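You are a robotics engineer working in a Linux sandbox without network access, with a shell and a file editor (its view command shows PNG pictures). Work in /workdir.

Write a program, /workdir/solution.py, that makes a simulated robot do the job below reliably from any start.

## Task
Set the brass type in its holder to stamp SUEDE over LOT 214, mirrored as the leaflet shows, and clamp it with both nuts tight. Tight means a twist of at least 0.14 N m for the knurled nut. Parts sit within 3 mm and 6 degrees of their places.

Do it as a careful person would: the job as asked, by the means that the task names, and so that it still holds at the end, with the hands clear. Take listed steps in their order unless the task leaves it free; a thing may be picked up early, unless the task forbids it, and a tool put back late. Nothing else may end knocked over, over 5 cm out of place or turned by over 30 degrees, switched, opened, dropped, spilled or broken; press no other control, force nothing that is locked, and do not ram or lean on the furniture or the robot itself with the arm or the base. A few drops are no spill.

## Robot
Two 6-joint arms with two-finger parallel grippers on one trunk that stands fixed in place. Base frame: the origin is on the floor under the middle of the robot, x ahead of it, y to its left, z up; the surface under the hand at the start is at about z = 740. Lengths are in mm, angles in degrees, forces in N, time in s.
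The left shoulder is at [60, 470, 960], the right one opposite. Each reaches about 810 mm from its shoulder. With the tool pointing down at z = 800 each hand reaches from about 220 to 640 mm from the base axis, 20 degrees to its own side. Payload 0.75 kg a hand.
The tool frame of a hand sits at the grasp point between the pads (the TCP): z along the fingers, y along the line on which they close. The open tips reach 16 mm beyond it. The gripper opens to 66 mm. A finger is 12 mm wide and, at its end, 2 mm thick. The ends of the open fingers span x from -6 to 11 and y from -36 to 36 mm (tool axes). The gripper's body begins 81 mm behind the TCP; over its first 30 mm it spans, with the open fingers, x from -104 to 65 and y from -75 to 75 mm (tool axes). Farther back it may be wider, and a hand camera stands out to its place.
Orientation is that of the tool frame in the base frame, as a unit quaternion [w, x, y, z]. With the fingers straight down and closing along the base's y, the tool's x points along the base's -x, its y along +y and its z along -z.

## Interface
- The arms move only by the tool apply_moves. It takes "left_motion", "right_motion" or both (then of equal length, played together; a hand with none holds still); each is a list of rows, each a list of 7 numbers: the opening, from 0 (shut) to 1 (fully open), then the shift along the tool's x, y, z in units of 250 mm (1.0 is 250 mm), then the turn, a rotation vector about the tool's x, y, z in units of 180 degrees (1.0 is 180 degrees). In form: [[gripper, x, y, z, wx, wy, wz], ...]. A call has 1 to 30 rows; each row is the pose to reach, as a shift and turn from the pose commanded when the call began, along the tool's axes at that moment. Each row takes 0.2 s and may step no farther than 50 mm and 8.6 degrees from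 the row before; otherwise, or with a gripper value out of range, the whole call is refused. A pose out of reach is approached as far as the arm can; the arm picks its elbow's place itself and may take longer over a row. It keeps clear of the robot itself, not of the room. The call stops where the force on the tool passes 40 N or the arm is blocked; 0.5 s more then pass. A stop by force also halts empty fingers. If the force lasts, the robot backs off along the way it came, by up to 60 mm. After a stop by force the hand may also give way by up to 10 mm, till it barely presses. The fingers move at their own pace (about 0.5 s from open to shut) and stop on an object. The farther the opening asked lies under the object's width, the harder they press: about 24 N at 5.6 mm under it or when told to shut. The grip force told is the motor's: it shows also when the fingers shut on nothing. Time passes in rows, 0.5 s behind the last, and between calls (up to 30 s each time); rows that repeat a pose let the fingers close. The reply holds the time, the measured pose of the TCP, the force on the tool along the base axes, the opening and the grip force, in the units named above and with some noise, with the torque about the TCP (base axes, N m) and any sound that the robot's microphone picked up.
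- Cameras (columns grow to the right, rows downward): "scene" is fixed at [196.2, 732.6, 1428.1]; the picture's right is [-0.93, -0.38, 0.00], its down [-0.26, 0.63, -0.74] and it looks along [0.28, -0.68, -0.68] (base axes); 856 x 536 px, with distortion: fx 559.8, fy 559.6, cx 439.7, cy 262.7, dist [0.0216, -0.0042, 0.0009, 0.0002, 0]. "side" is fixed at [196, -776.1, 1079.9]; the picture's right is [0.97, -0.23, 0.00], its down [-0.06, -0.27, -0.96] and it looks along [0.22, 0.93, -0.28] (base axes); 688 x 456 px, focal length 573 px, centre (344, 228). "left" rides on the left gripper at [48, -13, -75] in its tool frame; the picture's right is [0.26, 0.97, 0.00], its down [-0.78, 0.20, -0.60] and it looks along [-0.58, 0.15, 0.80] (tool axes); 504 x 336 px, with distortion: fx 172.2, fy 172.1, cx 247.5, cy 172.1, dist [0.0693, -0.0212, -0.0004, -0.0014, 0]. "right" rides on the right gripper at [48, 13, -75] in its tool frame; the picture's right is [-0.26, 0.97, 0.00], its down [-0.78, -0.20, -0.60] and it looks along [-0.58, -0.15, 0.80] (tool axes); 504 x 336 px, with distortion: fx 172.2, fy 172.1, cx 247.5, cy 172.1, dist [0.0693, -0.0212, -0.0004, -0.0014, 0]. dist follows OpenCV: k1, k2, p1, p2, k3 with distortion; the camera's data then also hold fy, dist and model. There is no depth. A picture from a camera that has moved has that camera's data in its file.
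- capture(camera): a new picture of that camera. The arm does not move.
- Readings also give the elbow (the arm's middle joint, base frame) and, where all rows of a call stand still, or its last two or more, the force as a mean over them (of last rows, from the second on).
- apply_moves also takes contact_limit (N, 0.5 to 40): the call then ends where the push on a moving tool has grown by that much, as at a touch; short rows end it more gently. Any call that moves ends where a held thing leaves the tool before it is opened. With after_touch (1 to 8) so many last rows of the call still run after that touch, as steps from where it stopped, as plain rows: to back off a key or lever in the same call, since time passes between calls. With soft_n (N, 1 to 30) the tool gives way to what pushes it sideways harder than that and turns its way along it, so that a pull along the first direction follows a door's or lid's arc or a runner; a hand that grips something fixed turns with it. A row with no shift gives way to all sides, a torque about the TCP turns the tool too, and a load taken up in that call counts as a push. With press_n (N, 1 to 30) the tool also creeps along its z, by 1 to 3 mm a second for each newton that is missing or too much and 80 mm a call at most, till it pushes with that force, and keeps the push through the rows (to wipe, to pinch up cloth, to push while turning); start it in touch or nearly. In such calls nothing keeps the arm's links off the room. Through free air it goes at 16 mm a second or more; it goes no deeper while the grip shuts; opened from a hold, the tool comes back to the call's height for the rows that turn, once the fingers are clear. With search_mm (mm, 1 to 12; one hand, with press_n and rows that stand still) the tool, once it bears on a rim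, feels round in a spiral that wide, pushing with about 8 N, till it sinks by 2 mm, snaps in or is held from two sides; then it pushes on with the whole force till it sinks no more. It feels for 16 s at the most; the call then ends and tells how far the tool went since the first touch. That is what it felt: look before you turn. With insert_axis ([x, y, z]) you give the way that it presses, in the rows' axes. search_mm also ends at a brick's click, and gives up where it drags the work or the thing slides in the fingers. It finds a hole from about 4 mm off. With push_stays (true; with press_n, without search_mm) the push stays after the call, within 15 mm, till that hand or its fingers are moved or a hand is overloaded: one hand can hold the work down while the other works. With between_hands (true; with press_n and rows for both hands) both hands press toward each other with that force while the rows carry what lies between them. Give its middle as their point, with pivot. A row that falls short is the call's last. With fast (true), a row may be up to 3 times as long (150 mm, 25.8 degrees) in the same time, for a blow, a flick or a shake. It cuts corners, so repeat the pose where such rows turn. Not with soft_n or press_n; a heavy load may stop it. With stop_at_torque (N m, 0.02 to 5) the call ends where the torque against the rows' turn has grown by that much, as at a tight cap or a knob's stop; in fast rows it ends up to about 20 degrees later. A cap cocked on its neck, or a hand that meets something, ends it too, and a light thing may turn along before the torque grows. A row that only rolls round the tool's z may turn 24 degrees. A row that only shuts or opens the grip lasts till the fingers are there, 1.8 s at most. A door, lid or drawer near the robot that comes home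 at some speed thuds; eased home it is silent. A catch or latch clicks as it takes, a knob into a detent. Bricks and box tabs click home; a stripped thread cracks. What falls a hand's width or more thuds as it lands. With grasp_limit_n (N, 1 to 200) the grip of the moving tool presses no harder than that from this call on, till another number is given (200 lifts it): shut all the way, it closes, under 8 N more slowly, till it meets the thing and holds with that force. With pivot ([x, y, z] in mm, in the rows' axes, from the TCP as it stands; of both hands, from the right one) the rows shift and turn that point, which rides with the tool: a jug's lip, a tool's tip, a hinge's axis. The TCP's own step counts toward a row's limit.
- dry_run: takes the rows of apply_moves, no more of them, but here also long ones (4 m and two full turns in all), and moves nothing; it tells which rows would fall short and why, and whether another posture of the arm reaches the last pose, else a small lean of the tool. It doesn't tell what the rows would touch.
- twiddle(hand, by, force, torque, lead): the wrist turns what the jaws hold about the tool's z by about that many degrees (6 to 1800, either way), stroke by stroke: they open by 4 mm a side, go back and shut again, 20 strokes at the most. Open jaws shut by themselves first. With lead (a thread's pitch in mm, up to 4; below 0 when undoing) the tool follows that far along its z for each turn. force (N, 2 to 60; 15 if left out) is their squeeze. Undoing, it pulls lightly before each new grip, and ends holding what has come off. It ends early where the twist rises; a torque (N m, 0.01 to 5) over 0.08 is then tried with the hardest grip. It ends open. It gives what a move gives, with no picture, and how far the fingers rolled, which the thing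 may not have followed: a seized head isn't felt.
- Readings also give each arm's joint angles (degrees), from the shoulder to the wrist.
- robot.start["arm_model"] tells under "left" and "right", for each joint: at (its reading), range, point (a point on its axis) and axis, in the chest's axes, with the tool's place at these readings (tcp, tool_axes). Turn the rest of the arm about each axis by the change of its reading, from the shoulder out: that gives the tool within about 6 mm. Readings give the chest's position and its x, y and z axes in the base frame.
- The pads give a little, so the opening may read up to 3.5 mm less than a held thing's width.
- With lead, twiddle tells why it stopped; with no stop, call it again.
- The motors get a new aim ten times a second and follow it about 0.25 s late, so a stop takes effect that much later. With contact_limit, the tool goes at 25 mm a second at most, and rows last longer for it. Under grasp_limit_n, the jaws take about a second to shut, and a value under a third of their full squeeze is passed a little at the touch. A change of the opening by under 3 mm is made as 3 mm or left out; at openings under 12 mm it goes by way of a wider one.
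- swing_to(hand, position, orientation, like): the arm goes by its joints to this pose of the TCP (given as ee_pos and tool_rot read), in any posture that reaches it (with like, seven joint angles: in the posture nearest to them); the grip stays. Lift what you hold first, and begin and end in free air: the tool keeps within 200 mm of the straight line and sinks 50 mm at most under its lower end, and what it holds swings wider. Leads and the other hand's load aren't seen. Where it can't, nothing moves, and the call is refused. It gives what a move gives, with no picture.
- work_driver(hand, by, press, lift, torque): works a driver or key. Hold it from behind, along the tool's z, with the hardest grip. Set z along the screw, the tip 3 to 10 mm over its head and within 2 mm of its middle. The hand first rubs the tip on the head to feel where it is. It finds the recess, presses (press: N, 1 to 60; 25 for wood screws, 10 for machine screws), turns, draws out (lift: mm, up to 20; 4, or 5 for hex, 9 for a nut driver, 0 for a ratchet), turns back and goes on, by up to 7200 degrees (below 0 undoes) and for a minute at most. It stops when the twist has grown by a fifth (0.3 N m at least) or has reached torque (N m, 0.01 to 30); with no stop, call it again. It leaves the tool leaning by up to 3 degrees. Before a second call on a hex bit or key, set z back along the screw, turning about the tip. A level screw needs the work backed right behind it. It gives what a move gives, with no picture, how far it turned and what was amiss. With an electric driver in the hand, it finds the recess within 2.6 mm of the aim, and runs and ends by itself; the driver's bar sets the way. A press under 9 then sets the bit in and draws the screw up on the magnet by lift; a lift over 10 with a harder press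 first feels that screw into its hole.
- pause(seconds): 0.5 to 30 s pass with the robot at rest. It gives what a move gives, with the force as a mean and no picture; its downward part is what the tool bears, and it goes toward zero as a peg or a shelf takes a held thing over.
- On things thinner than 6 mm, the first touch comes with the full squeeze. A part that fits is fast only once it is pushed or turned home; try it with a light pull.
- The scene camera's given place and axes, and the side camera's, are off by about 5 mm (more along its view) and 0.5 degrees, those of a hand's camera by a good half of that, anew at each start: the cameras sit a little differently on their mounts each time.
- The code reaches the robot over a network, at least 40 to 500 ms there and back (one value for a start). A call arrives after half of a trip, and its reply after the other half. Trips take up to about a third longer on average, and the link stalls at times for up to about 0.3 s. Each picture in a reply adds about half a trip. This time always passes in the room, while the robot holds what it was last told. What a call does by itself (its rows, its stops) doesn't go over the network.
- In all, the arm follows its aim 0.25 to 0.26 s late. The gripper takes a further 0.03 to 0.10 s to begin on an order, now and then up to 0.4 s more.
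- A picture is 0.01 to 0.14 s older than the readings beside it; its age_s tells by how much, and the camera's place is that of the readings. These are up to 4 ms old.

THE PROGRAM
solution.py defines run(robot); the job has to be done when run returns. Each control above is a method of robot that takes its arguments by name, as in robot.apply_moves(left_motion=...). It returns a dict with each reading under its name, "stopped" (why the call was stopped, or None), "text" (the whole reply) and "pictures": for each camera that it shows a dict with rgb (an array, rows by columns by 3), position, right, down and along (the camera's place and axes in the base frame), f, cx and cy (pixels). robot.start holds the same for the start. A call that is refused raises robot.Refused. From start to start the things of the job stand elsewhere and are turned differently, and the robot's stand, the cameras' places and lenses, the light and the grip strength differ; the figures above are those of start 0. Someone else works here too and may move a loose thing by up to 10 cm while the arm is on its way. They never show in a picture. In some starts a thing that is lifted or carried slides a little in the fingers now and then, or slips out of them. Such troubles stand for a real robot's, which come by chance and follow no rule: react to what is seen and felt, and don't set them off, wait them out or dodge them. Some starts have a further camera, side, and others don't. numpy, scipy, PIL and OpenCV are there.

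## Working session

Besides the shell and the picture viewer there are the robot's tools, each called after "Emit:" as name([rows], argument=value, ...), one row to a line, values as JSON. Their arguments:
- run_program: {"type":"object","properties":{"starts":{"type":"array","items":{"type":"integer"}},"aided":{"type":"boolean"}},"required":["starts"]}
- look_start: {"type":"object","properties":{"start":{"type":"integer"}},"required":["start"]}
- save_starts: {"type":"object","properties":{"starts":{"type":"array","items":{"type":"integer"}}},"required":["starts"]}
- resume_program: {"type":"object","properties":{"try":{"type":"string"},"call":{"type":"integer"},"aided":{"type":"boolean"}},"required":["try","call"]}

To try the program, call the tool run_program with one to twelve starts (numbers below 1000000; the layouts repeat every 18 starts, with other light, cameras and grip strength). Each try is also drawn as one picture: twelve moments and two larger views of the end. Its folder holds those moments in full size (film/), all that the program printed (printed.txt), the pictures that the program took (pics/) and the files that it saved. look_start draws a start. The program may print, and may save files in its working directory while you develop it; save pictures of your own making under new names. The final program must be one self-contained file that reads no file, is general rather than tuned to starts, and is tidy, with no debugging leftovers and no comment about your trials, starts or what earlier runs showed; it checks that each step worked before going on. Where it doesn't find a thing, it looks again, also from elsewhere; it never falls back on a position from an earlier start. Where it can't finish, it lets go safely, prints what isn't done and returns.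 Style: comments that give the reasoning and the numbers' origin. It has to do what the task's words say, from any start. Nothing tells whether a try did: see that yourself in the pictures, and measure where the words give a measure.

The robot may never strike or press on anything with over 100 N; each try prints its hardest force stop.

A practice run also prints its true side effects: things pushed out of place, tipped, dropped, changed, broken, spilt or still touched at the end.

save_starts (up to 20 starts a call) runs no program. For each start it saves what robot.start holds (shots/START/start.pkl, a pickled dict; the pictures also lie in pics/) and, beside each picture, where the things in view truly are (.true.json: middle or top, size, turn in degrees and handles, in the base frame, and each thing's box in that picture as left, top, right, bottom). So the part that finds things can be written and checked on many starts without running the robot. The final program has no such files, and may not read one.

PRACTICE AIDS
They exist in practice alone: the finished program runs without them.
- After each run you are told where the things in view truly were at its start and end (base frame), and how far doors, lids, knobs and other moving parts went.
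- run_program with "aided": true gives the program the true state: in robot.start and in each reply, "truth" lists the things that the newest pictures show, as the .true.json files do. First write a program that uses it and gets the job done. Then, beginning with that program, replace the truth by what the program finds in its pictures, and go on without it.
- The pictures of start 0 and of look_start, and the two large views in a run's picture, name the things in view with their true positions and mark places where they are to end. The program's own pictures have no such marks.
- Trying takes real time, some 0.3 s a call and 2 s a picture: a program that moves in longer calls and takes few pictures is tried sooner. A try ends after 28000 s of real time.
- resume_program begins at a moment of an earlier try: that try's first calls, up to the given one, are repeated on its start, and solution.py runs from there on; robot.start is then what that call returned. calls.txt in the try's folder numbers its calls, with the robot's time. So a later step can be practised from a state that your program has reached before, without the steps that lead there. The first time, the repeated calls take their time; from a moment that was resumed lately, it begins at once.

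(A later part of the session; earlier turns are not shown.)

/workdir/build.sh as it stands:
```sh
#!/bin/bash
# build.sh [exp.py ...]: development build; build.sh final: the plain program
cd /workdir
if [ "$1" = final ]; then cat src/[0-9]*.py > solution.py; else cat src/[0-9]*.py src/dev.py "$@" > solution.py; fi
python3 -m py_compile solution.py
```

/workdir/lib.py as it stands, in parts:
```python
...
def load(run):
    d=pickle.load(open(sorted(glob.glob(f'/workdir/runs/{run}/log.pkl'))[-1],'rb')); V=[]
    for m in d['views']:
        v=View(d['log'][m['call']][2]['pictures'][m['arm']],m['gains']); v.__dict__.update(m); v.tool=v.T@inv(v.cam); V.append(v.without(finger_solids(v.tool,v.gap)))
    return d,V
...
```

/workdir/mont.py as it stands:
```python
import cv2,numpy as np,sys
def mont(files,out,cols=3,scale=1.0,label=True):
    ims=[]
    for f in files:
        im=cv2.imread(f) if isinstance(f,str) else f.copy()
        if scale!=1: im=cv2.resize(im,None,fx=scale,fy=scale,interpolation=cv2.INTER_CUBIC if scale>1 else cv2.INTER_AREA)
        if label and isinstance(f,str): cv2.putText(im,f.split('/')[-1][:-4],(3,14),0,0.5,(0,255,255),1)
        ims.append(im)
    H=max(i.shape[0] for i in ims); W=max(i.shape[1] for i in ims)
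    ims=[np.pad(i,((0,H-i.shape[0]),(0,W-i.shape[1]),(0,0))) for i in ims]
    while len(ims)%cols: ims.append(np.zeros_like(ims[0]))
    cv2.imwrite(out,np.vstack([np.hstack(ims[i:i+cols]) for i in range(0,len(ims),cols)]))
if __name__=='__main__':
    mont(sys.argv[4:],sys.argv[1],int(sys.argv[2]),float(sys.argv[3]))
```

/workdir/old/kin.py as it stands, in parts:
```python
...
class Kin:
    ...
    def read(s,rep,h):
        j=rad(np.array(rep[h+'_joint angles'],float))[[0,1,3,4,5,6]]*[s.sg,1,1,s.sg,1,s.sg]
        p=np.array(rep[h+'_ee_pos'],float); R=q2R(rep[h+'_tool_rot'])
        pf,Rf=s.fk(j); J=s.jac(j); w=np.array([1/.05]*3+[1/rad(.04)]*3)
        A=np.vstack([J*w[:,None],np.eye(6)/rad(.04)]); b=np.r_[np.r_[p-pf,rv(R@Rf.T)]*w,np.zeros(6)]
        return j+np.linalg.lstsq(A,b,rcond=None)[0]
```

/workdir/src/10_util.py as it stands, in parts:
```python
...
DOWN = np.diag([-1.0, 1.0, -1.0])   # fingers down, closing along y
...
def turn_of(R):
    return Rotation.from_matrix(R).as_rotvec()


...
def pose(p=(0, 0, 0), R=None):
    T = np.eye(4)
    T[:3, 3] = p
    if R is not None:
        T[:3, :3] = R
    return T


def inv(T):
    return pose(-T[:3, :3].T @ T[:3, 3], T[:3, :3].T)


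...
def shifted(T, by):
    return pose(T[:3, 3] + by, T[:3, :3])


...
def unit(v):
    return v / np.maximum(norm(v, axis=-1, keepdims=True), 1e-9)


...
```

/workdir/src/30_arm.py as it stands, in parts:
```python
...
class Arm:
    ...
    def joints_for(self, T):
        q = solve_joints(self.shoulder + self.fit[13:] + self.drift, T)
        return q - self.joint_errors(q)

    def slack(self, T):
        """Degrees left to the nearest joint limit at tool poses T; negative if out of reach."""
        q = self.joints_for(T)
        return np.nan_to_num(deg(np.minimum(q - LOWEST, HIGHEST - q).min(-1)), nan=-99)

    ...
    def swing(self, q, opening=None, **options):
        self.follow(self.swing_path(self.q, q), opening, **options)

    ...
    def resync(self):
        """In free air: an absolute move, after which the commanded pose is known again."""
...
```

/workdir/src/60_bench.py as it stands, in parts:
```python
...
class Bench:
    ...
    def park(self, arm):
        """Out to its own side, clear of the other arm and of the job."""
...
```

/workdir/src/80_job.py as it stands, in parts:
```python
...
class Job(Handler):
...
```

```bash
cd /workdir && cat src/70_handle.py src/80_job.py src/dev.py explib.py exp8.py lib.py calls.py
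```

```text
# ---------------------------------------------------------------- taking and putting down

class Handler(Bench):
    """Moves loose things, checking by picture and by the fingers' gap at each step."""

    def screened(self, view, subject):
        """The view without the load and the small things that may stand before the subject."""
        things = [thing for thing in self.loose + self.fitted if thing is not subject]
        if subject is not self.holder:
            things = [thing for thing in things if norm(thing.at - view.eye) < norm(subject.at - view.eye)]
        if self.held:
            things.append(self.held.moved(view.arm.tool))
        return view.without([solid for thing in things for solid in thing.solids])

    def confirm(self, view, thing):
        """Sharpens a thing's pose from a close picture; False if it is not there any more."""
        views = [self.screened(view, thing)]
        level = tilt(thing.T) < 3
        if thing.kind == "type" and level:
            seen = read_face(views, thing.T, (-10, 0, 10), FLAT)
            T, there = seen.T, seen.name == thing.name and seen.score > 0.85
        else:
            T, score = refine(views, thing.shape, thing.T, FLAT if level else (3, 3, 0.3, 2, 2, 6), axes=np.eye(3))
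            there = score > 0.22 and looks_like(views, Thing(thing.name, T, thing.shape))
        if there:
            thing.T = T
        return there

    def take(self, thing, move):
        """Picks a thing up. Returns False, with the hand still empty, if it lies otherwise than planned."""
        arm, planned = move.arm, thing.T
        self.travel(arm, self.hover(thing.T @ move.grasp @ pose(-30 * Z)), move.width + APPROACH)
        if not self.confirm(arm.look(), thing):
            raise Lost(thing)
        if norm((thing.T - planned)[:3, 3]) > 3 or angle(thing.T, planned) > 4 and thing.kind != "nut":
            return False
        if thing.kind == "nut":         # its turn about its own axis means nothing
            thing.T = pose(thing.at, planned[:3, :3])
        goal = thing.T @ move.grasp
        arm.line(goal @ pose(-30 * Z), ease=False)
        arm.line(goal, step=8)
        if norm((arm.tool - goal)[:3, 3]) > 4:
            raise Lost(thing)
        arm.settle(goal, 0.8)
        arm.grip(0)
        if not move.width - 4.5 < arm.gap < move.width + 1.5:
            raise Lost(thing)

        # The pads centre the thing and turn it flat to them.
        T = inv(arm.tool) @ thing.T
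        R = turn(np.cross(T[:3, :3] @ move.line, Y))
        T = pose(PAD_X * X + TIP * Z, R) @ pose(-PAD_X * X - TIP * Z) @ T
        self.held = Thing(thing.name, shifted(T, -T[1, 3] * Y), thing.shape)
        self.loose.remove(thing)
        arm.line(self.hover(arm.tool, self.load_points(), arm.gap), ease=False)
        return True

    def check_load(self, view):
        """Measures how the load sits in the fingers now, for it may have slid or swung."""
        tool = view.arm.tool
        T, score = refine([view], self.held.shape, tool @ self.held.T, (1, 0.7, 1, 1, 6, 1), axes=tool[:3, :3])
        self.held.T, self.held.score = inv(tool) @ T, score

    def let_go(self, width):
        arm = self.active
        arm.grip(width + RELEASE)
        thing, self.held = self.held.moved(arm.tool), None
        arm.line(arm.tool @ pose(-30 * Z), step=10, ease=False)
        return thing

    def put_down(self, move):
        arm = move.arm
        self.travel(arm, self.hover(move.target @ inv(self.held.T), self.load_points(), arm.gap))
        self.check_load(arm.look())
        goal = move.target @ inv(self.held.T)
        arm.line(shifted(goal, 6 * Z), ease=False)
        arm.line(shifted(goal, -0.3 * Z), step=3, free=False)
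        thing = self.let_go(move.width)
        thing.T = pose([*thing.at[:2], move.rest[2, 3]], move.rest[:3, :3])
        self.loose.append(thing)
        arm.line(self.hover(arm.tool, gap=arm.gap))
        if not self.confirm(arm.look(), thing):
            raise Lost(thing)
        return thing

    def fetch(self, thing, goals, lean_cost=1.0):
        """Brings a thing into the hand, in a grip that suits one of its goals; returns that move."""
        for _ in range(8):
            move = Planner(self, thing, goals, lean_cost).first_move()
            if self.take(thing, move):
                if move.final:
                    return move
                thing = self.put_down(move)
        raise Trouble(f"the {thing.name} does not come to lie well")

    def check_holder(self, views):
        """Follows the holder, which may have shifted, and all that is in it."""
        views = [self.screened(view, self.holder) for view in views]
        T, score = refine(views, self.holder.shape, self.holder.T, FLAT)
        self.holder.score = score
        for thing in self.fitted:
            thing.T = T @ inv(self.holder.T) @ thing.T
        self.holder.T = T

    def recover(self):
        """Brings the hand into free air, open and empty. Returns what it has let go of, if anything."""
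        arm, thing = self.active, None
        if arm:
            if self.held:
                thing, self.held = self.held.moved(arm.tool), None
            arm.grip(max(arm.gap + RELEASE, 25))
            top = self.hover(arm.tool, gap=OPEN)
            if top[2, 3] > arm.tool[2, 3]:
                arm.line(top, ease=False, free=False)
            arm.resync()
        return thing

    def insist(self, step, *details):
        """Runs a step again after each trouble, having looked anew for what went astray."""
        for tries_left in range(5, -1, -1):
            try:
                return step(*details)
            except Trouble as trouble:
                say('TROUBLE', trouble)
                if not tries_left:
                    raise
                astray = self.recover() or getattr(trouble, "thing", None)
                if astray:
                    self.search(astray)


# ---------------------------------------------------------------- the job

# The leaflet's two lines, with the red stripe toward the setter: each is set from right to left.
LINES = {ROW_Y: ("S", "U", "E", "D", "E"), -ROW_Y: ("L", "O", "T", "spacer", "2", "1", "4")}


class Job(Handler):

    def seat(self, name, y, edge):
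        """A piece's place in the holder's axes, with its right side at x = edge."""
        return pose([edge - WIDTH[name] / 2, y, -POCKET_DEPTH - SHAPES[name].corners[:, 2].min()])

    def find(self, name):
        things = [thing for thing in self.loose if thing.name == name]
        if not things and name in SORTS:
            for thing in sorted((t for t in self.loose if t.name == "type"),
                                key=lambda t: abs(np.ptp(t.shape.corners[:, 0]) + 0.4 - WIDTH[name])):
                self.put_down(self.fetch(thing, []))
                return self.find(name)
        if not things:
            raise Trouble(f"no {name} was found")
        return things[0]

    def set_piece(self, name, y, edge, last):
        thing = self.find(name)
        seat = self.seat(thing.name, y, edge)
        seats = [seat] + [seat @ pose(R=about(Z, 180))] * (thing.name in ("O", "1", "spacer"))
        move = self.fetch(thing, [self.holder.T @ T for T in seats])
        arm, seat = move.arm, inv(self.holder.T) @ move.target

        def tool_for(dx, dy, dz):
            return self.holder.T @ shifted(seat, [dx, dy, dz]) @ inv(self.held.T)

        def offset():
            return (inv(self.holder.T) @ arm.tool @ self.held.T - seat)[:3, 3]

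        self.travel(arm, self.hover(tool_for(-3, 0, 0), self.load_points(), arm.gap))
        view = arm.look()
        before = self.held.T
        self.check_load(view)
        self.check_holder([view])
        say(thing.name, arm.name, 'lean', round(180 - tilt(arm.tool)), 'gap', arm.gap, 'load', (self.held.T - before)[:3, 3], deg(turn_of(self.held.T[:3, :3] @ before[:3, :3].T)), round(self.held.score, 2), 'holder', self.holder.at, round(yaw(self.holder.T), 2), round(self.holder.score, 2), view.located is not None)
        for dy in (0, 0.7, -0.7, 1.4, -1.4):
            over = tool_for(-3, dy, POCKET_DEPTH + 2)
            arm.line(over)
            arm.settle(over, 0.5)
            a = offset()
            dx = -3
            if last:
                dx = 1.5
                arm.line(tool_for(dx, dy, POCKET_DEPTH + 1.5), step=2, free=False)
                say('  pushed', offset())
            arm.line(tool_for(dx, dy, -1.5), step=3, free=False)
            say('  over', a, 'down', offset(), arm.reply[arm.name + '_wrist_force'])
            if offset()[2] < 3:
                break
        if not last:
            arm.line(tool_for(2.5, 0, 0.7), step=2, free=False)
            say('  slid', offset(), arm.reply[arm.name + '_wrist_force'])
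            arm.line(tool_for(offset()[0], 0, -0.5), step=2, free=False)
        thing = self.let_go(move.width)
        self.fitted.append(thing)
        arm.line(self.hover(arm.tool, gap=arm.gap))
        view = arm.look()
        self.check_holder([view])
        seen = refine([self.screened(view, thing)], thing.shape, self.holder.T @ seat, (2, 1, 1, 2, 2, 3))
        thing.T = seen[0]
        local = inv(self.holder.T) @ thing.T
        say('  seen', (local - seat)[:3, 3], deg(turn_of(local[:3, :3] @ seat[:3, :3].T)), round(seen[1], 2), 'holder', self.holder.at, round(yaw(self.holder.T), 2))

    def set_lines(self):
        for y, names in LINES.items():
            edge = POCKET_END
            for k, name in enumerate(names):
                self.insist(self.set_piece, name, y, edge, k == len(names) - 1)
                edge -= WIDTH[name]

# ---- development only
import pickle, time, traceback, builtins
np.set_printoptions(precision=2,suppress=True,linewidth=170)
class Spy:
    def __init__(s,r): s.r=r; s.start=r.start; s.Refused=r.Refused; s.log=[('start',{},r.start)]; s.truth=r.start.get('truth'); s.now=0
    def __getattr__(s,name):
        def call(**kw):
            rep=getattr(s.r,name)(**kw); s.log.append((name,kw,rep)); s.now=rep.get('time_s',s.now); return rep
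        return call
VIEWS=[]; DUMP={}; SPY=[]
def say(*a):
    with open('say.txt','a') as f: builtins.print(f'[{len(SPY[0].log)-1} {SPY[0].now:.0f}s]',*a,file=f)
_look=Arm.look
def look(self,*a,**k):
    v=_look(self,*a,**k); v.call=len(self.robot.log)-1; v.gap=self.gap; v.cam=self.camera; VIEWS.append(v); return v
Arm.look=look
FOLLOW=DUMP['follow']=[]
_follow=Arm.follow
def follow(self,path,opening=None,ease=True,free=True,**o):
    q0,b0=self.q,self.band(self.q); _follow(self,path,opening,ease,free,**o)
    FOLLOW.append(dict(call=len(self.robot.log)-1,arm=self.name,q0=q0,path=path,q=self.q,bias=self.bias.copy(),ease=ease,free=free,cmd=self.command,shoulder=self.shoulder))
Arm.follow=follow
def state_of(b):
    th=lambda t:t and dict(name=t.name,T=t.T,score=t.score,parts=[(p.outline,p.z0,p.z1) for p in t.shape.parts])
    L=b.layout
    return dict(fits=[a.fit.copy() for a in b.arms],sight=[list(a.sightings) for a in b.arms],bias=[a.bias.copy() for a in b.arms],
        layout=L and dict(low=L.low,high=L.high,middle=L.middle,front=L.front,fixtures=[th(t) for t in L.fixtures]),
        holder=th(b.holder),rest=th(b.rest),loose=[th(t) for t in b.loose],fitted=[th(t) for t in b.fitted])
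def dump(spy):
    vs=[dict(call=v.call,T=v.T,arm=v.arm.name,gains=v.arm.gains,gap=v.gap,cam=v.arm.camera,q=v.q,located=v.located,tag=getattr(v,'tag',None)) for v in VIEWS]
    fits={v.arm.name:v.arm.fit for v in VIEWS}
    pickle.dump(dict(log=spy.log,views=vs,fits=fits,dump=DUMP),open('log.pkl','wb'))
def run(robot):
    spy=Spy(robot); SPY.append(spy)
    try: main(spy)
    except Exception as e:
        say(traceback.format_exc()); builtins.print('EXC',repr(e)[:100])
    finally: dump(spy)
def truth_of(rep):
    th=rep['truth']; return th['things'] if isinstance(th,dict) else th
def report(spy,b):
    tr={}
    for name,kw,rep in spy.log:
        if rep.get('truth'):
            for t in truth_of(rep): tr[(t['name'],tuple(np.round(np.array(t['centre'][:2])/8)))]=t
    tr=list(tr.values())
    h=[t for t in tr if 'holder' in t['name']][0]
    off=b.holder.at-h['centre']; off[2]=0
    hh=[t for t in tr if 'bar' in t['name']][0]; bar=[t for t in b.loose if t.name=='bar'][0]; off=bar.at-hh['centre']; off[2]=0
    say('off',off,'holder',b.holder.at-off,round(yaw(b.holder.T),1),h['centre'],h['yaw'],round(b.holder.score,2),'bar',round(bar.score,2))
    used=set(); line=[]
    for t in tr:
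        if t['size'][0]>100: continue
        c=np.array(t['centre'])+off
        th=min(b.loose,key=lambda x:norm(x.at-c)); d=norm(th.at-c)
        if d>6: line.append(f"MISSED {t['name']} {t['centre']}"); continue
        used.add(id(th))
        line.append(f"{th.name}:{t['size'][0]:.0f} d{d:.1f} s{th.score:.2f}"+(f" T{tilt(th.T):.0f}/{t['tilt']}" if t['tilt'] or tilt(th.T)>3 else ''))
    line+=[f'EXTRA {x.name} {x.at-off} {x.score:.2f}' for x in b.loose if id(x) not in used and x.name not in ('bar','B','7')]
    say('; '.join(line))

def quick_survey(b):
    """survey without the close inspections of spacers"""
    STOCK['spacer']=0; b.survey(); STOCK['spacer']=1
def reading(arm):
    r=arm.reply; n=arm.name
    return f"F{r[n+'_wrist_force']} M{r[n+'_moment']} gap {r[n+'_finger_gap']} grip {r[n+'_grip_force']}"
def true_of(spy,word):
    return [(t['centre'],t['yaw'],t['tilt']) for t in truth_of(spy.log[-1][2]) if word in t['name']]
def extra_text(rep):
    return ' | '.join(l for l in rep['text'].split('\n') if not l.startswith(('left','right','chest','time_s','truth')))[:400]
def bar_step(b):
    spy=b.robot
    bar=b.find('bar')
    move=b.fetch(bar,[b.holder.T@pose([0,0,22],about(Z,a)) for a in (0,180)])
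    arm=move.arm; say('bar',arm.name,move.grasp[:3,3],'lean',180-tilt(arm.tool),reading(arm))
    def inhand(tag):
        v=arm.look(); v.tag=tag; H=b.held.T
        T,s=refine([v],b.held.shape,arm.tool@H,(1,.7,.5,8,8,1),(12,9,6,4,3,2,2),axes=arm.tool[:3,:3]); b.held.T=inv(arm.tool)@T
        DUMP[tag]=T
        say(tag,(b.held.T-H)[:3,3],deg(turn_of(b.held.T[:3,:3]@H[:3,:3].T)),round(s,2),'tilt',round(tilt(T),1),T[:3,3],true_of(spy,'bar')); return v
    inhand('lifted')
    seat=inv(b.holder.T)@move.target
    tool_for=lambda d: b.holder.T@shifted(seat,d)@inv(b.held.T)
    def offs():
        L=inv(b.holder.T)@arm.tool@b.held.T
        return (apply(L,[[-82,0,0],[82,0,0]])-apply(seat,[[-82,0,0],[82,0,0]])).ravel()
    b.travel(arm,b.hover(tool_for([0,0,0]),b.load_points(),arm.gap))
    b.check_holder([inhand('over')])
    dz=HOLDER_TOP+18.7-apply(tool_for([0,0,0]),finger_points(arm.gap,[0]).reshape(-1,3))[:,2].min()
    arm.line(tool_for([0,0,dz+1])); b.check_holder([inhand('low')]); arm.settle(tool_for([0,0,dz]),.3); say('dz',dz,'offs',offs())
    bar=b.let_go(move.width); bar.T=shifted(move.target,-19.5*Z); b.fitted.append(bar); arm.line(b.hover(arm.tool,gap=arm.gap)); arm.look().tag='bar set'; say(true_of(spy,'bar'))
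    for x in (82,-82):
        for v in b.look_round(apply(b.holder.T,[x,0,5]),110,2): v.tag='bar end'
def nut_step(b,x):
    spy=b.robot
    nut=b.find('nut')
    goals=[b.holder.T@pose([x,0,9.5],about(Z,a)@about(X,f)) for a in range(0,360,20) for f in (0,180)]
    move=b.fetch(nut,goals,30); arm=move.arm; seat=inv(b.holder.T)@move.target
    tool_for=lambda d: b.holder.T@shifted(seat,d)@inv(b.held.T)
    b.travel(arm,b.hover(tool_for([0,0,0]),b.load_points(),arm.gap))
    v=arm.look(); v.tag='nut over'; H=b.held.T; b.check_load(v); b.check_holder([v])
    say('nut',arm.name,'lean',180-tilt(arm.tool),b.held.at,H[:3,3],b.held.score,reading(arm))
    H=b.held.T
    off=lambda: (inv(b.holder.T)@arm.tool@H-seat)[:3,3]
    arm.line(tool_for([0,0,12])); arm.settle(tool_for([0,0,12]),.4); say('over',off())
    DUMP[f'nut{x}']=(len(spy.log)-1,state_of(b),arm.name,arm.command,H)
    arm.line(tool_for([0,0,4]),step=2,free=False); say('on',off(),reading(arm)); arm.look().tag='nut on'; say(true_of(spy,'nut'))
    for k in range(4):
        arm.take(spy.twiddle(hand=arm.name,by=900 if k else 200,lead=1.0,torque=0.2,force=15)); say('twiddle',off(),reading(arm),extra_text(arm.reply)); arm.look().tag='tw'; say(true_of(spy,'nut'))
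    b.fitted.append(Thing('nut',move.target)); b.held=None; arm.forget_command(); b.recover()
def main(spy):
    b=Job(spy); b.survey(); DUMP['state']=state_of(b); report(spy,b)
    b.set_lines(); DUMP['lines']=state_of(b); DUMP['lines at']=(len(spy.log)-1,[a.command for a in b.arms],b.active.name)
    b.insist(bar_step,b)
    for x in (82,-82): b.insist(nut_step,b,x)
    for a in b.arms: b.park(a)
import glob,pickle,sys,json,time
for f in sorted(glob.glob('/workdir/src/[0-9]*.py')): exec(compile(open(f).read(),f,'exec'))
from mont import mont
np.set_printoptions(precision=2,suppress=True,linewidth=170)
def load(run):
    d=pickle.load(open(sorted(glob.glob(f'/workdir/runs/{run}/log.pkl'))[-1],'rb')); V=[]
    for m in d['views']:
        v=View(d['log'][m['call']][2]['pictures'][m['arm']],m['gains']); v.__dict__.update(m); v.tool=v.T@inv(v.cam); V.append(v.without(finger_solids(v.tool,v.gap)))
    return d,V
def bgr(a): return np.ascontiguousarray(np.clip(a,0,255).astype(np.uint8)[...,::-1])
def rect(v,T,x0,x1,y0,y1,s,img=None):
    """plane z=0 of frame T, x to the right, y up"""
    xs,ys=np.arange(x0,x1,s)+s/2,np.arange(y1,y0,-s)-s/2
    P=np.stack([*np.meshgrid(xs,ys),np.zeros((len(ys),len(xs)))],-1)
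    return cv2.remap(v.rgb if img is None else img,v.pixels(apply(T,P)).astype(np.float32),None,cv2.INTER_CUBIC)
def gridded(im,x0,x1,y0,y1,s,step=10,gam=1.0,lines=False):
    im=bgr(255*(np.clip(im,0,255)/255)**gam)
    for x in range(int(np.ceil(x0/step))*step,int(x1),step):
        u=int((x-x0)/s); cv2.line(im,(u,0),(u,im.shape[0] if lines else 14),(0,200,255) if x==0 else (0,200,0),1); cv2.putText(im,str(x),(u+1,10),0,.33,(0,0,255))
    for y in range(int(np.ceil(y0/step))*step,int(y1),step):
        u=int((y1-y)/s); cv2.line(im,(0,u),(im.shape[1] if lines else 14,u),(0,200,255) if y==0 else (0,200,0),1); cv2.putText(im,str(y),(0,u-1),0,.33,(0,0,255))
    return im
def stack(vs,T,x0,x1,y0,y1,s,pw=2):
    acc=0;W=0
    xs,ys=np.arange(x0,x1,s)+s/2,np.arange(y1,y0,-s)-s/2
    P=apply(T,np.stack([*np.meshgrid(xs,ys),np.zeros((len(ys),len(xs)))],-1))
    for v in vs:
        uv=v.pixels(P).astype(np.float32); d=v.eye-P; r=norm(d,axis=-1)
        w=v.sees(uv)*(np.maximum(d@T[:3,2],0)/r**2*100)**pw
        acc=acc+w[...,None]*cv2.remap(v.rgb,uv,None,cv2.INTER_CUBIC); W=W+w
    return (acc/(W[...,None]+1e-9)).astype(np.float32)
def facing(v,c,half=24,n=160):
    """virtual upright camera aimed at c"""
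    d=unit(c-v.eye); r=unit(np.cross(d,Z)); u=np.cross(r,d)
    return rect(v,pose(c,np.array([r,u,-d]).T),-half,half,-half,half,2*half/n)
def overlay(v,shape,T,half=22,n=220,gam=.7,c=None):
    c=T[:3,3] if c is None else c
    d=unit(c-v.eye); r=unit(np.cross(d,Z)); u=np.cross(r,d); F=pose(c,np.array([r,u,-d]).T)
    im=bgr(255*(np.clip(rect(v,F,-half,half,-half,half,2*half/n),0,255)/255)**gam)
    if shape is None: return im
    m=shape.marks[~shape.hides(shape.marks[:,:3],apply(inv(T),v.eye))]
    P=apply(inv(F)@T,m[:,:3]); e=apply(inv(F),v.eye); P=P[:,:2]*e[2]/(e[2]-P[:,2:])
    for x,y in P:
        i,j=int((half-y)*n/2/half),int((x+half)*n/2/half)
        if 0<=i<n and 0<=j<n: im[i,j]=(0,0,255) if n<200 else (0,255,0)
    return im
def groups(run):
    d,V=load(run); G={}
    for v in V:
        if v.tag: G.setdefault(tuple(v.tag[1]),[]).append(v)
    out=[]
    for t in d['dump']['truth']:
        c=np.array(t['centre'])+d['dump']['off']
        vs=[v for k in G for v in G[k] if v.tag[0]==t['name'] and norm(np.array(k)-c)<(3 if t['size'][0]<100 else 100)]
        out.append((t,c,vs))
    return out,V
def thing_of(t):
    if t is None: return None
    if t['name'] in SHAPES: return Thing(t['name'],t['T'],score=t['score'])
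    parts=[Prism(*p) for p in t['parts']]
    return Thing(t['name'],t['T'],Shape(parts,[p.edges(5) if t['name']=='type' else p.edges(200) for p in parts]),t['score'])
def bench_of(d,key='state',robot=None):
    s=d['dump'][key]
    class R: start=d['log'][0][2]
    b=Job(robot or R)
    for a,f,si in zip(b.arms,s['fits'],s['sight']): a.fit=f.copy(); a.sightings=list(si)
    L=b.layout=Layout.__new__(Layout); L.__dict__.update(s['layout']); L.fixtures=[thing_of(t) for t in L.fixtures]
    L.leaflet=L.fixtures[0]; L.boards=[t for t in L.fixtures if t.name=='board']
    b.holder,b.rest=(thing_of(s[k]) for k in ('holder','rest'))
    b.loose=[thing_of(t) for t in s['loose']]; b.fitted=[thing_of(t) for t in s['fitted']]
    return b
# calls.py run a b [pic.png]: readings of calls a..b, and their pictures
exec(open('/workdir/lib.py').read())
d,V=load(sys.argv[1]); a,b=int(sys.argv[2]),int(sys.argv[3])
for i,(n,kw,rep) in enumerate(d['log']):
    if a<=i<=b and n!='capture':
        h=kw.get('hand') or ('left' if 'left_motion' in kw else 'right')
        print(i,n[:5],h[0],len(kw.get(h+'_motion',[])),rep['time_s'],rep[h+'_ee_pos'],'F',rep[h+'_wrist_force'],rep[h+'_finger_gap'],(rep['stopped'] or '')[:150])
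vs=[v for v in V if a<=v.call<=b][:6]; print([v.call for v in vs])
if vs:
    s=1 if len(vs)<3 else .66
    ims=[cv2.resize(bgr(255*(np.clip(v.rgb,0,255)/255)**.8),None,fx=s,fy=s,interpolation=cv2.INTER_AREA) for v in vs]
    while len(ims)>3 and len(ims)%3: ims.append(0*ims[0])
    cv2.imwrite('o.png',np.vstack([np.hstack(ims[i:i+3]) for i in range(0,len(ims),3)]))
```

```bash
cd /workdir && cat > m23.py <<'E'
exec(open('/workdir/lib.py').read())
import re,collections
C=collections.Counter()
for f in sorted(glob.glob('runs/01[0-9]_*/log.pkl')):
    d=pickle.load(open(f,'rb'))
    for i,(n,kw,rep) in enumerate(d['log']):
        if n=='start': continue
        for l in rep['text'].split('\n'):
            if l.startswith(('left','right','chest','time_s','truth')): continue
            k=re.sub(r'[-\d.]+','#',l)[:160]
            if not C[k]: print(f[5:16],i,n,repr(rep['stopped'])[:30],l[:420])
            C[k]+=1
print(d['log'][5][2].keys())
E
python3 m23.py; ls runs | tail -5
```

```text
010_start0/ 5 capture None taken
017_start0/ 69 apply_moves 'stopped in row 9 (left hand): stopped in row 9 (left hand): the held thing left the tool; the commanded pose is now the measured one
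018_start4/ 113 apply_moves 'stopped in row 8 (right hand) stops so far: 1, the hardest at 41 N
018_start4/ 113 apply_moves 'stopped in row 8 (right hand) stopped in row 8 (right hand): the force on the tool passed its limit at 41 N (the readings are from after the stop) (hand on the other arm); the commanded pose is now the measured one
dict_keys(['stopped', 'text', 'taken', 'truth', 'pictures'])
016_start0
017_start0
018_start0
018_start4
018_start7
```

View /workdir/start0/pics/000_scene.png

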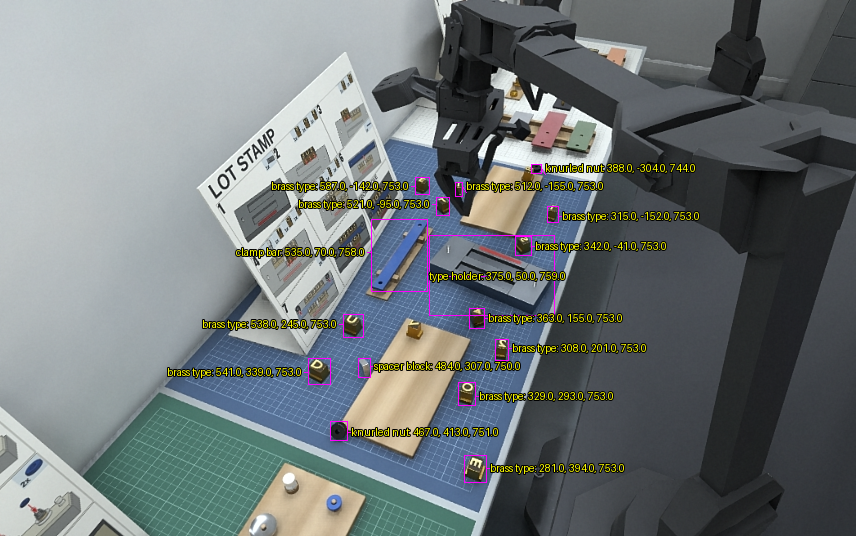

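```bash
cd /workdir && cat > m23.py <<'E'
exec(open('/workdir/lib.py').read())
import re,collections
for f in sorted(glob.glob('runs/01[0-9]_*/log.pkl')):
    d=pickle.load(open(f,'rb'))
    for i,(n,kw,rep) in enumerate(d['log']):
        if n=='start': continue
        for l in rep['text'].split('\n'):
            if 'reach' in l: print(f[5:16],i,n,l[:520]); last=rep
print({k:v for k,v in last.items() if k not in('truth','text','pictures')})
print(last['text'][:1500])
print(d['log'][0][2]['arm_model']['left'])
E
python3 m23.py
```

```text
016_start0/ 132 apply_moves right hand out of reach, approached as far as the arm can: row 5 (row 5: the arm would meet the robot's body; short by 4.0 mm and 0.0 degrees)
016_start0/ 133 apply_moves right hand out of reach, approached as far as the arm can: row 4 (row 4: the arm would meet the robot's body; short by 3.0 mm and 0.0 degrees)
018_start4/ 76 apply_moves left hand out of reach, approached as far as the arm can: row 11 (row 11: the arm would meet the robot's body; short by 4.0 mm and 4.0 degrees)
018_start4/ 91 apply_moves left hand out of reach, approached as far as the arm can: row 1 (row 1: joint 2 at its end (1 is at the shoulder); short by 35.0 mm and 2.0 degrees)
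018_start4/ 93 apply_moves left hand out of reach, approached as far as the arm can: row 8 (row 8: joint 6 at its end (1 is at the shoulder); short by 4.0 mm and 6.0 degrees)
018_start4/ 95 apply_moves left hand out of reach, approached as far as the arm can: row 1 (row 1: joint 6 at its end (1 is at the shoulder); short by 6.0 mm and 8.0 degrees)
018_start4/ 98 apply_moves left hand out of reach, approached as far as the arm can: row 2 (row 2: joint 2 at its end (1 is at the shoulder); short by 6.0 mm and 8.0 degrees)
018_start4/ 113 apply_moves right hand out of reach, approached as far as the arm can: row 7 (row 7: the arm would meet the other arm; short by 16.0 mm and 3.0 degrees)
{'stopped': 'stopped in row 8 (right hand): the force on the tool passed its limit at 41 N (the readings are from after the stop) (hand on the other arm); the commanded pose is now the measured one', 'time_s': 281.3, 'left_ee_pos': [484.5, 16.5, 772.8], 'left_tool_rot': [0.251, -0.6, 0.738, -0.181], 'left_wrist_force': [0.6, -0.7, 0.5], 'left_moment': [0.19, 0.13, 0.24], 'left_finger_gap': 65.9, 'left_grip_force': 0.1, 'left_joint angles': [56.3, 57.9, 0.0, 58.8, -40.7, 51.0, 157.3], 'left_elbow': [219.0, 232.0, 1068.9], 'right_ee_pos': [546.6, -61.9, 817.6], 'right_tool_rot': [0.25, -0.577, 0.777, -0.044], 'right_wrist_force': [11.8, 11.6, -2.1], 'right_moment': [-0.25, 0.16, -0.04], 'right_finger_gap': 65.9, 'right_grip_force': 0.1, 'right_joint angles': [42.4, 49.0, 0.0, 64.6, -12.2, 38.7, -23.2], 'right_elbow': [255.9, -291.2, 1112.1], 'right hand out of reach, approached as far as the arm can': 'row 7 (row 7: the arm would meet the other arm; short by 16.0 mm and 3.0 degrees)', "right joints allow a turn about the tool's z of": [190.0, -40.0], 'chest position': [0.1, -0.1, 960.1], 'chest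 axes': [[1.0, 0.0001, 0.0], [-0.0001, 1.0, 0.0], [0.0, 0.0, 1.0]], 'stops so far': '1, the hardest at 41 N', 'stopped in row 8 (right hand)': 'the force on the tool passed its limit at 41 N (the readings are from after the stop) (hand on the other arm); the commanded pose is now the measured one'}
time_s: 281.3
left_ee_pos: [484.5, 16.5, 772.8]
left_tool_rot: [0.251, -0.6, 0.738, -0.181]
left_wrist_force: [0.6, -0.7, 0.5]
left_moment: [0.19, 0.13, 0.24]
left_finger_gap: 65.9
left_grip_force: 0.1
left_joint angles: [56.3, 57.9, 0.0, 58.8, -40.7, 51.0, 157.3]
left_elbow: [219.0, 232.0, 1068.9]
right_ee_pos: [546.6, -61.9, 817.6]
right_tool_rot: [0.25, -0.577, 0.777, -0.044]
right_wrist_force: [11.8, 11.6, -2.1]
right_moment: [-0.25, 0.16, -0.04]
right_finger_gap: 65.9
right_grip_force: 0.1
right_joint angles: [42.4, 49.0, 0.0, 64.6, -12.2, 38.7, -23.2]
right_elbow: [255.9, -291.2, 1112.1]
right hand out of reach, approached as far as the arm can: row 7 (row 7: the arm would meet the other arm; short by 16.0 mm and 3.0 degrees)
right joints allow a turn about the tool's z of: [190.0, -40.0]
chest position: [0.1, -0.1, 960.1]
chest axes: [[1.0, 0.0001, 0.0], [-0.0001, 1.0, 0.0], [0.0, 0.0, 1.0]]
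stops so far: 1, the hardest at 41 N
stopped in row 8 (right hand): the force on the tool passed its limit at 41 N (the readings are from after the stop) (hand on the other arm); the commanded pose is now the measured one
{'at': [22.69, 3.84, 0.0, 93.62, -0.03, 83.29, 22.56], 'range': [[-175.0, 175.0], [-104.0, 70.0], [0.0, 0.0], [2.0, 178.0], [-175.0, 175.0], [-105.0, 126.0], [-175.0, 175.0]], 'point': [[60.0, 470.0, -48.0], [60.0, 470.0, 0.0], [60.0, 470.0, 0.0], [133.3, 439.3, 295.3], [316.3, 362.9, 269.4], [407.8, 324.6, 256.4], [406.5, 325.2, 151.7]], 'axis': [[0.0, 0.0, -1.0], [0.3857, 0.9226, 0.0], [0.0, 0.0, 0.0], [0.3857, 0.9226, 0.0], [-0.9148, 0.3824, 0.1298], [0.3858, 0.9226, 0.0005], [0.0119, -0.0055, 0.9999]], 'slides': [False, False, False, False, False, False, False], 'tcp': [405.5, 325.7, 56.7], 'tool_axes': [[-0.9999, 0.0015, 0.0111], [0.0015, 1.0, 0.0055], [-0.0111, 0.0055, -0.9999]]}
```

View /workdir/start0/pics/000_side.png

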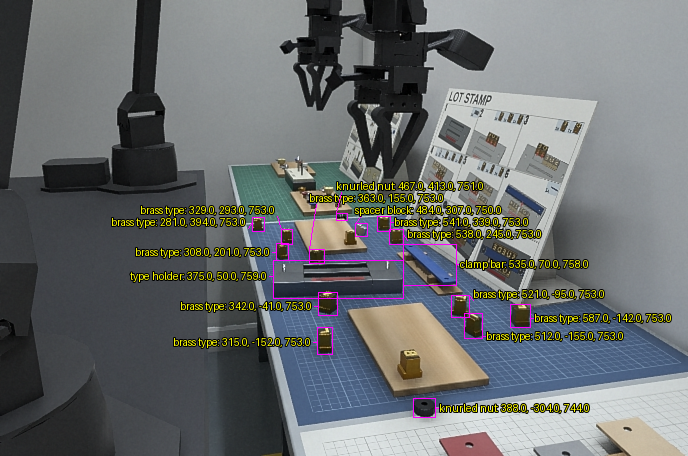

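```bash
cd /workdir && cat > exp9.py <<'E'
def main(spy):
    b=Job(spy); rng=np.random.default_rng(1); out=DUMP['probe']=[]
    for a in b.arms: a.resync()
    for arm,other in (b.arms,b.arms[::-1]):
        b.park(other); arm.swing(arm.joints_for(pose([380,arm.side*200,900],DOWN)))
        n=0
        while n<220:
            R=Rotation.from_euler('zyz',[rng.uniform(-180,180),rng.uniform(0,50),rng.uniform(-180,180)],True).as_matrix()@DOWN
            A=pose([rng.uniform(380,460),arm.side*rng.uniform(-150,620),rng.uniform(745,900)],R)
            if arm.slack(A)<3: continue
            d=unit(np.array([-1,rng.uniform(-.3,.3),0]))
            k=0
            while k<330 and arm.slack(shifted(A,d*(k+10)))>-8: k+=10
            if A[0,3]+d[0]*k>330: continue
            B=shifted(A,d*k); n+=1
            rows=[[1,*(T[:3,3]/250).tolist(),*(turn_of(T[:3,:3])/np.pi).tolist()] for T in (inv(arm.command)@A,inv(arm.command)@B)]
            try: r=spy.dry_run(**{arm.name+'_motion':rows}); out.append((arm.name,A,B,r['text']))
            except spy.Refused as e: out.append((arm.name,A,B,'REFUSED '+str(e)))
E
./build.sh explib.py exp9.py
```

```text
(no output)
```

Emit:
run_program(starts=[0], aided=true)

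```text
start 0: the program ran to its end; ended at 135 s after 446 calls; force stops 0; side effects: none; picture: runs/019_start0/film.png
truly, at the start (base frame, mm): type holder middle [375.0, 50.0, 759.0], turned -8.0 degrees; brass type middle [342.0, -41.0, 753.0], turned 138.0 degrees; brass type middle [538.0, 245.0, 753.0], turned 177.0 degrees; brass type middle [587.0, -142.0, 753.0], turned -11.0 degrees; brass type middle [541.0, 339.0, 753.0], turned -7.0 degrees; brass type middle [281.0, 394.0, 753.0], turned -89.0 degrees; brass type middle [315.0, -152.0, 753.0], turned -3.0 degrees; brass type middle [329.0, 293.0, 753.0], turned 4.0 degrees; brass type middle [521.0, -95.0, 753.0], turned -120.0 degrees; spacer block middle [484.0, 307.0, 750.0], turned -131.0 degrees; brass type middle [308.0, 201.0, 753.0], turned -166.0 degrees; brass type middle [512.0, -155.0, 753.0], turned 16.0 degrees; brass type middle [363.0, 155.0, 753.0], turned 41.0 degrees; clamp bar middle [535.0, 70.0, 758.0], turned -90.0 degrees; knurled nut middle [467.0, 413.0, 751.0], turned -118.0 degrees; knurled nut middle [388.0, -304.0, 744.0], turned 95.0 degrees
truly, at the end (base frame, mm): type holder middle [375.0, 50.0, 759.0], turned -8.0 degrees; brass type middle [342.0, -41.0, 753.0], turned 138.0 degrees; brass type middle [538.0, 245.0, 753.0], turned 177.0 degrees; brass type middle [587.0, -142.0, 753.0], turned -11.0 degrees; brass type middle [541.0, 339.0, 753.0], turned -7.0 degrees; brass type middle [281.0, 394.0, 753.0], turned -89.0 degrees; brass type middle [315.0, -152.0, 753.0], turned -3.0 degrees; brass type middle [329.0, 293.0, 753.0], turned 4.0 degrees; brass type middle [521.0, -95.0, 753.0], turned -120.0 degrees; spacer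 block middle [484.0, 307.0, 750.0], turned -131.0 degrees; brass type middle [308.0, 201.0, 753.0], turned -166.0 degrees; brass type middle [512.0, -155.0, 753.0], turned 16.0 degrees; brass type middle [363.0, 155.0, 753.0], turned 41.0 degrees; clamp bar middle [535.0, 70.0, 758.0], turned -90.0 degrees; knurled nut middle [467.0, 413.0, 751.0], turned -118.0 degrees; knurled nut middle [388.0, -304.0, 744.0], turned 95.0 degrees
```

```bash
cd /workdir && cat > m24.py <<'E'
exec(open('/workdir/lib.py').read())
import re,collections
d=pickle.load(open('runs/019_start0/log.pkl','rb'))
P=d['dump']['probe']; C=collections.Counter()
for n,A,B,t in P:
    k=re.sub(r'[-\d.]+','#',t)
    if not C[k] and len(C)<8: print(t[:400].replace('\n',' | '))
    C[k]+=1
print(len(P),sorted(C.values())[::-1])
E
python3 m24.py
```

```text
left hand would fall short: row 2 (row 2: the arm would meet the robot's body; short by 161.0 mm and 0.0 degrees; no clear posture reaches the last pose from here)
left hand would fall short: row 1, 2 (row 1: joint 6 at its end (1 is at the shoulder); short by 36.0 mm and 39.0 degrees; no clear posture reaches the last pose from here)
left hand would fall short: row 2 (row 2: the arm would meet the robot's body; short by 20.0 mm and 0.0 degrees; no clear posture reaches the last pose from here; it does with the tool turned by [-1.0, -15.0, 0.0] degrees about the base axes)
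every row is in reach
left hand would fall short: row 1, 2 (row 1: joint 6 at its end (1 is at the shoulder); short by 36.0 mm and 48.0 degrees; another posture of the arm reaches the last pose)
left hand would fall short: row 1, 2 (row 1: joint 6 at its end (1 is at the shoulder); short by 32.0 mm and 22.0 degrees; no clear posture reaches the last pose from here; it does with the tool turned by [12.0, 9.0, 1.0] degrees about the base axes)
right hand would fall short: row 2 (row 2: the arm would meet the robot's body; short by 18.0 mm and 0.0 degrees; no clear posture reaches the last pose from here; it does with the tool turned by [-4.0, 14.0, -3.0] degrees about the base axes)
right hand would fall short: row 2 (row 2: the arm would meet the robot's body; short by 127.0 mm and 0.0 degrees; no clear posture reaches the last pose from here)
440 [143, 131, 103, 22, 13, 11, 8, 3, 2, 2, 1, 1]
```

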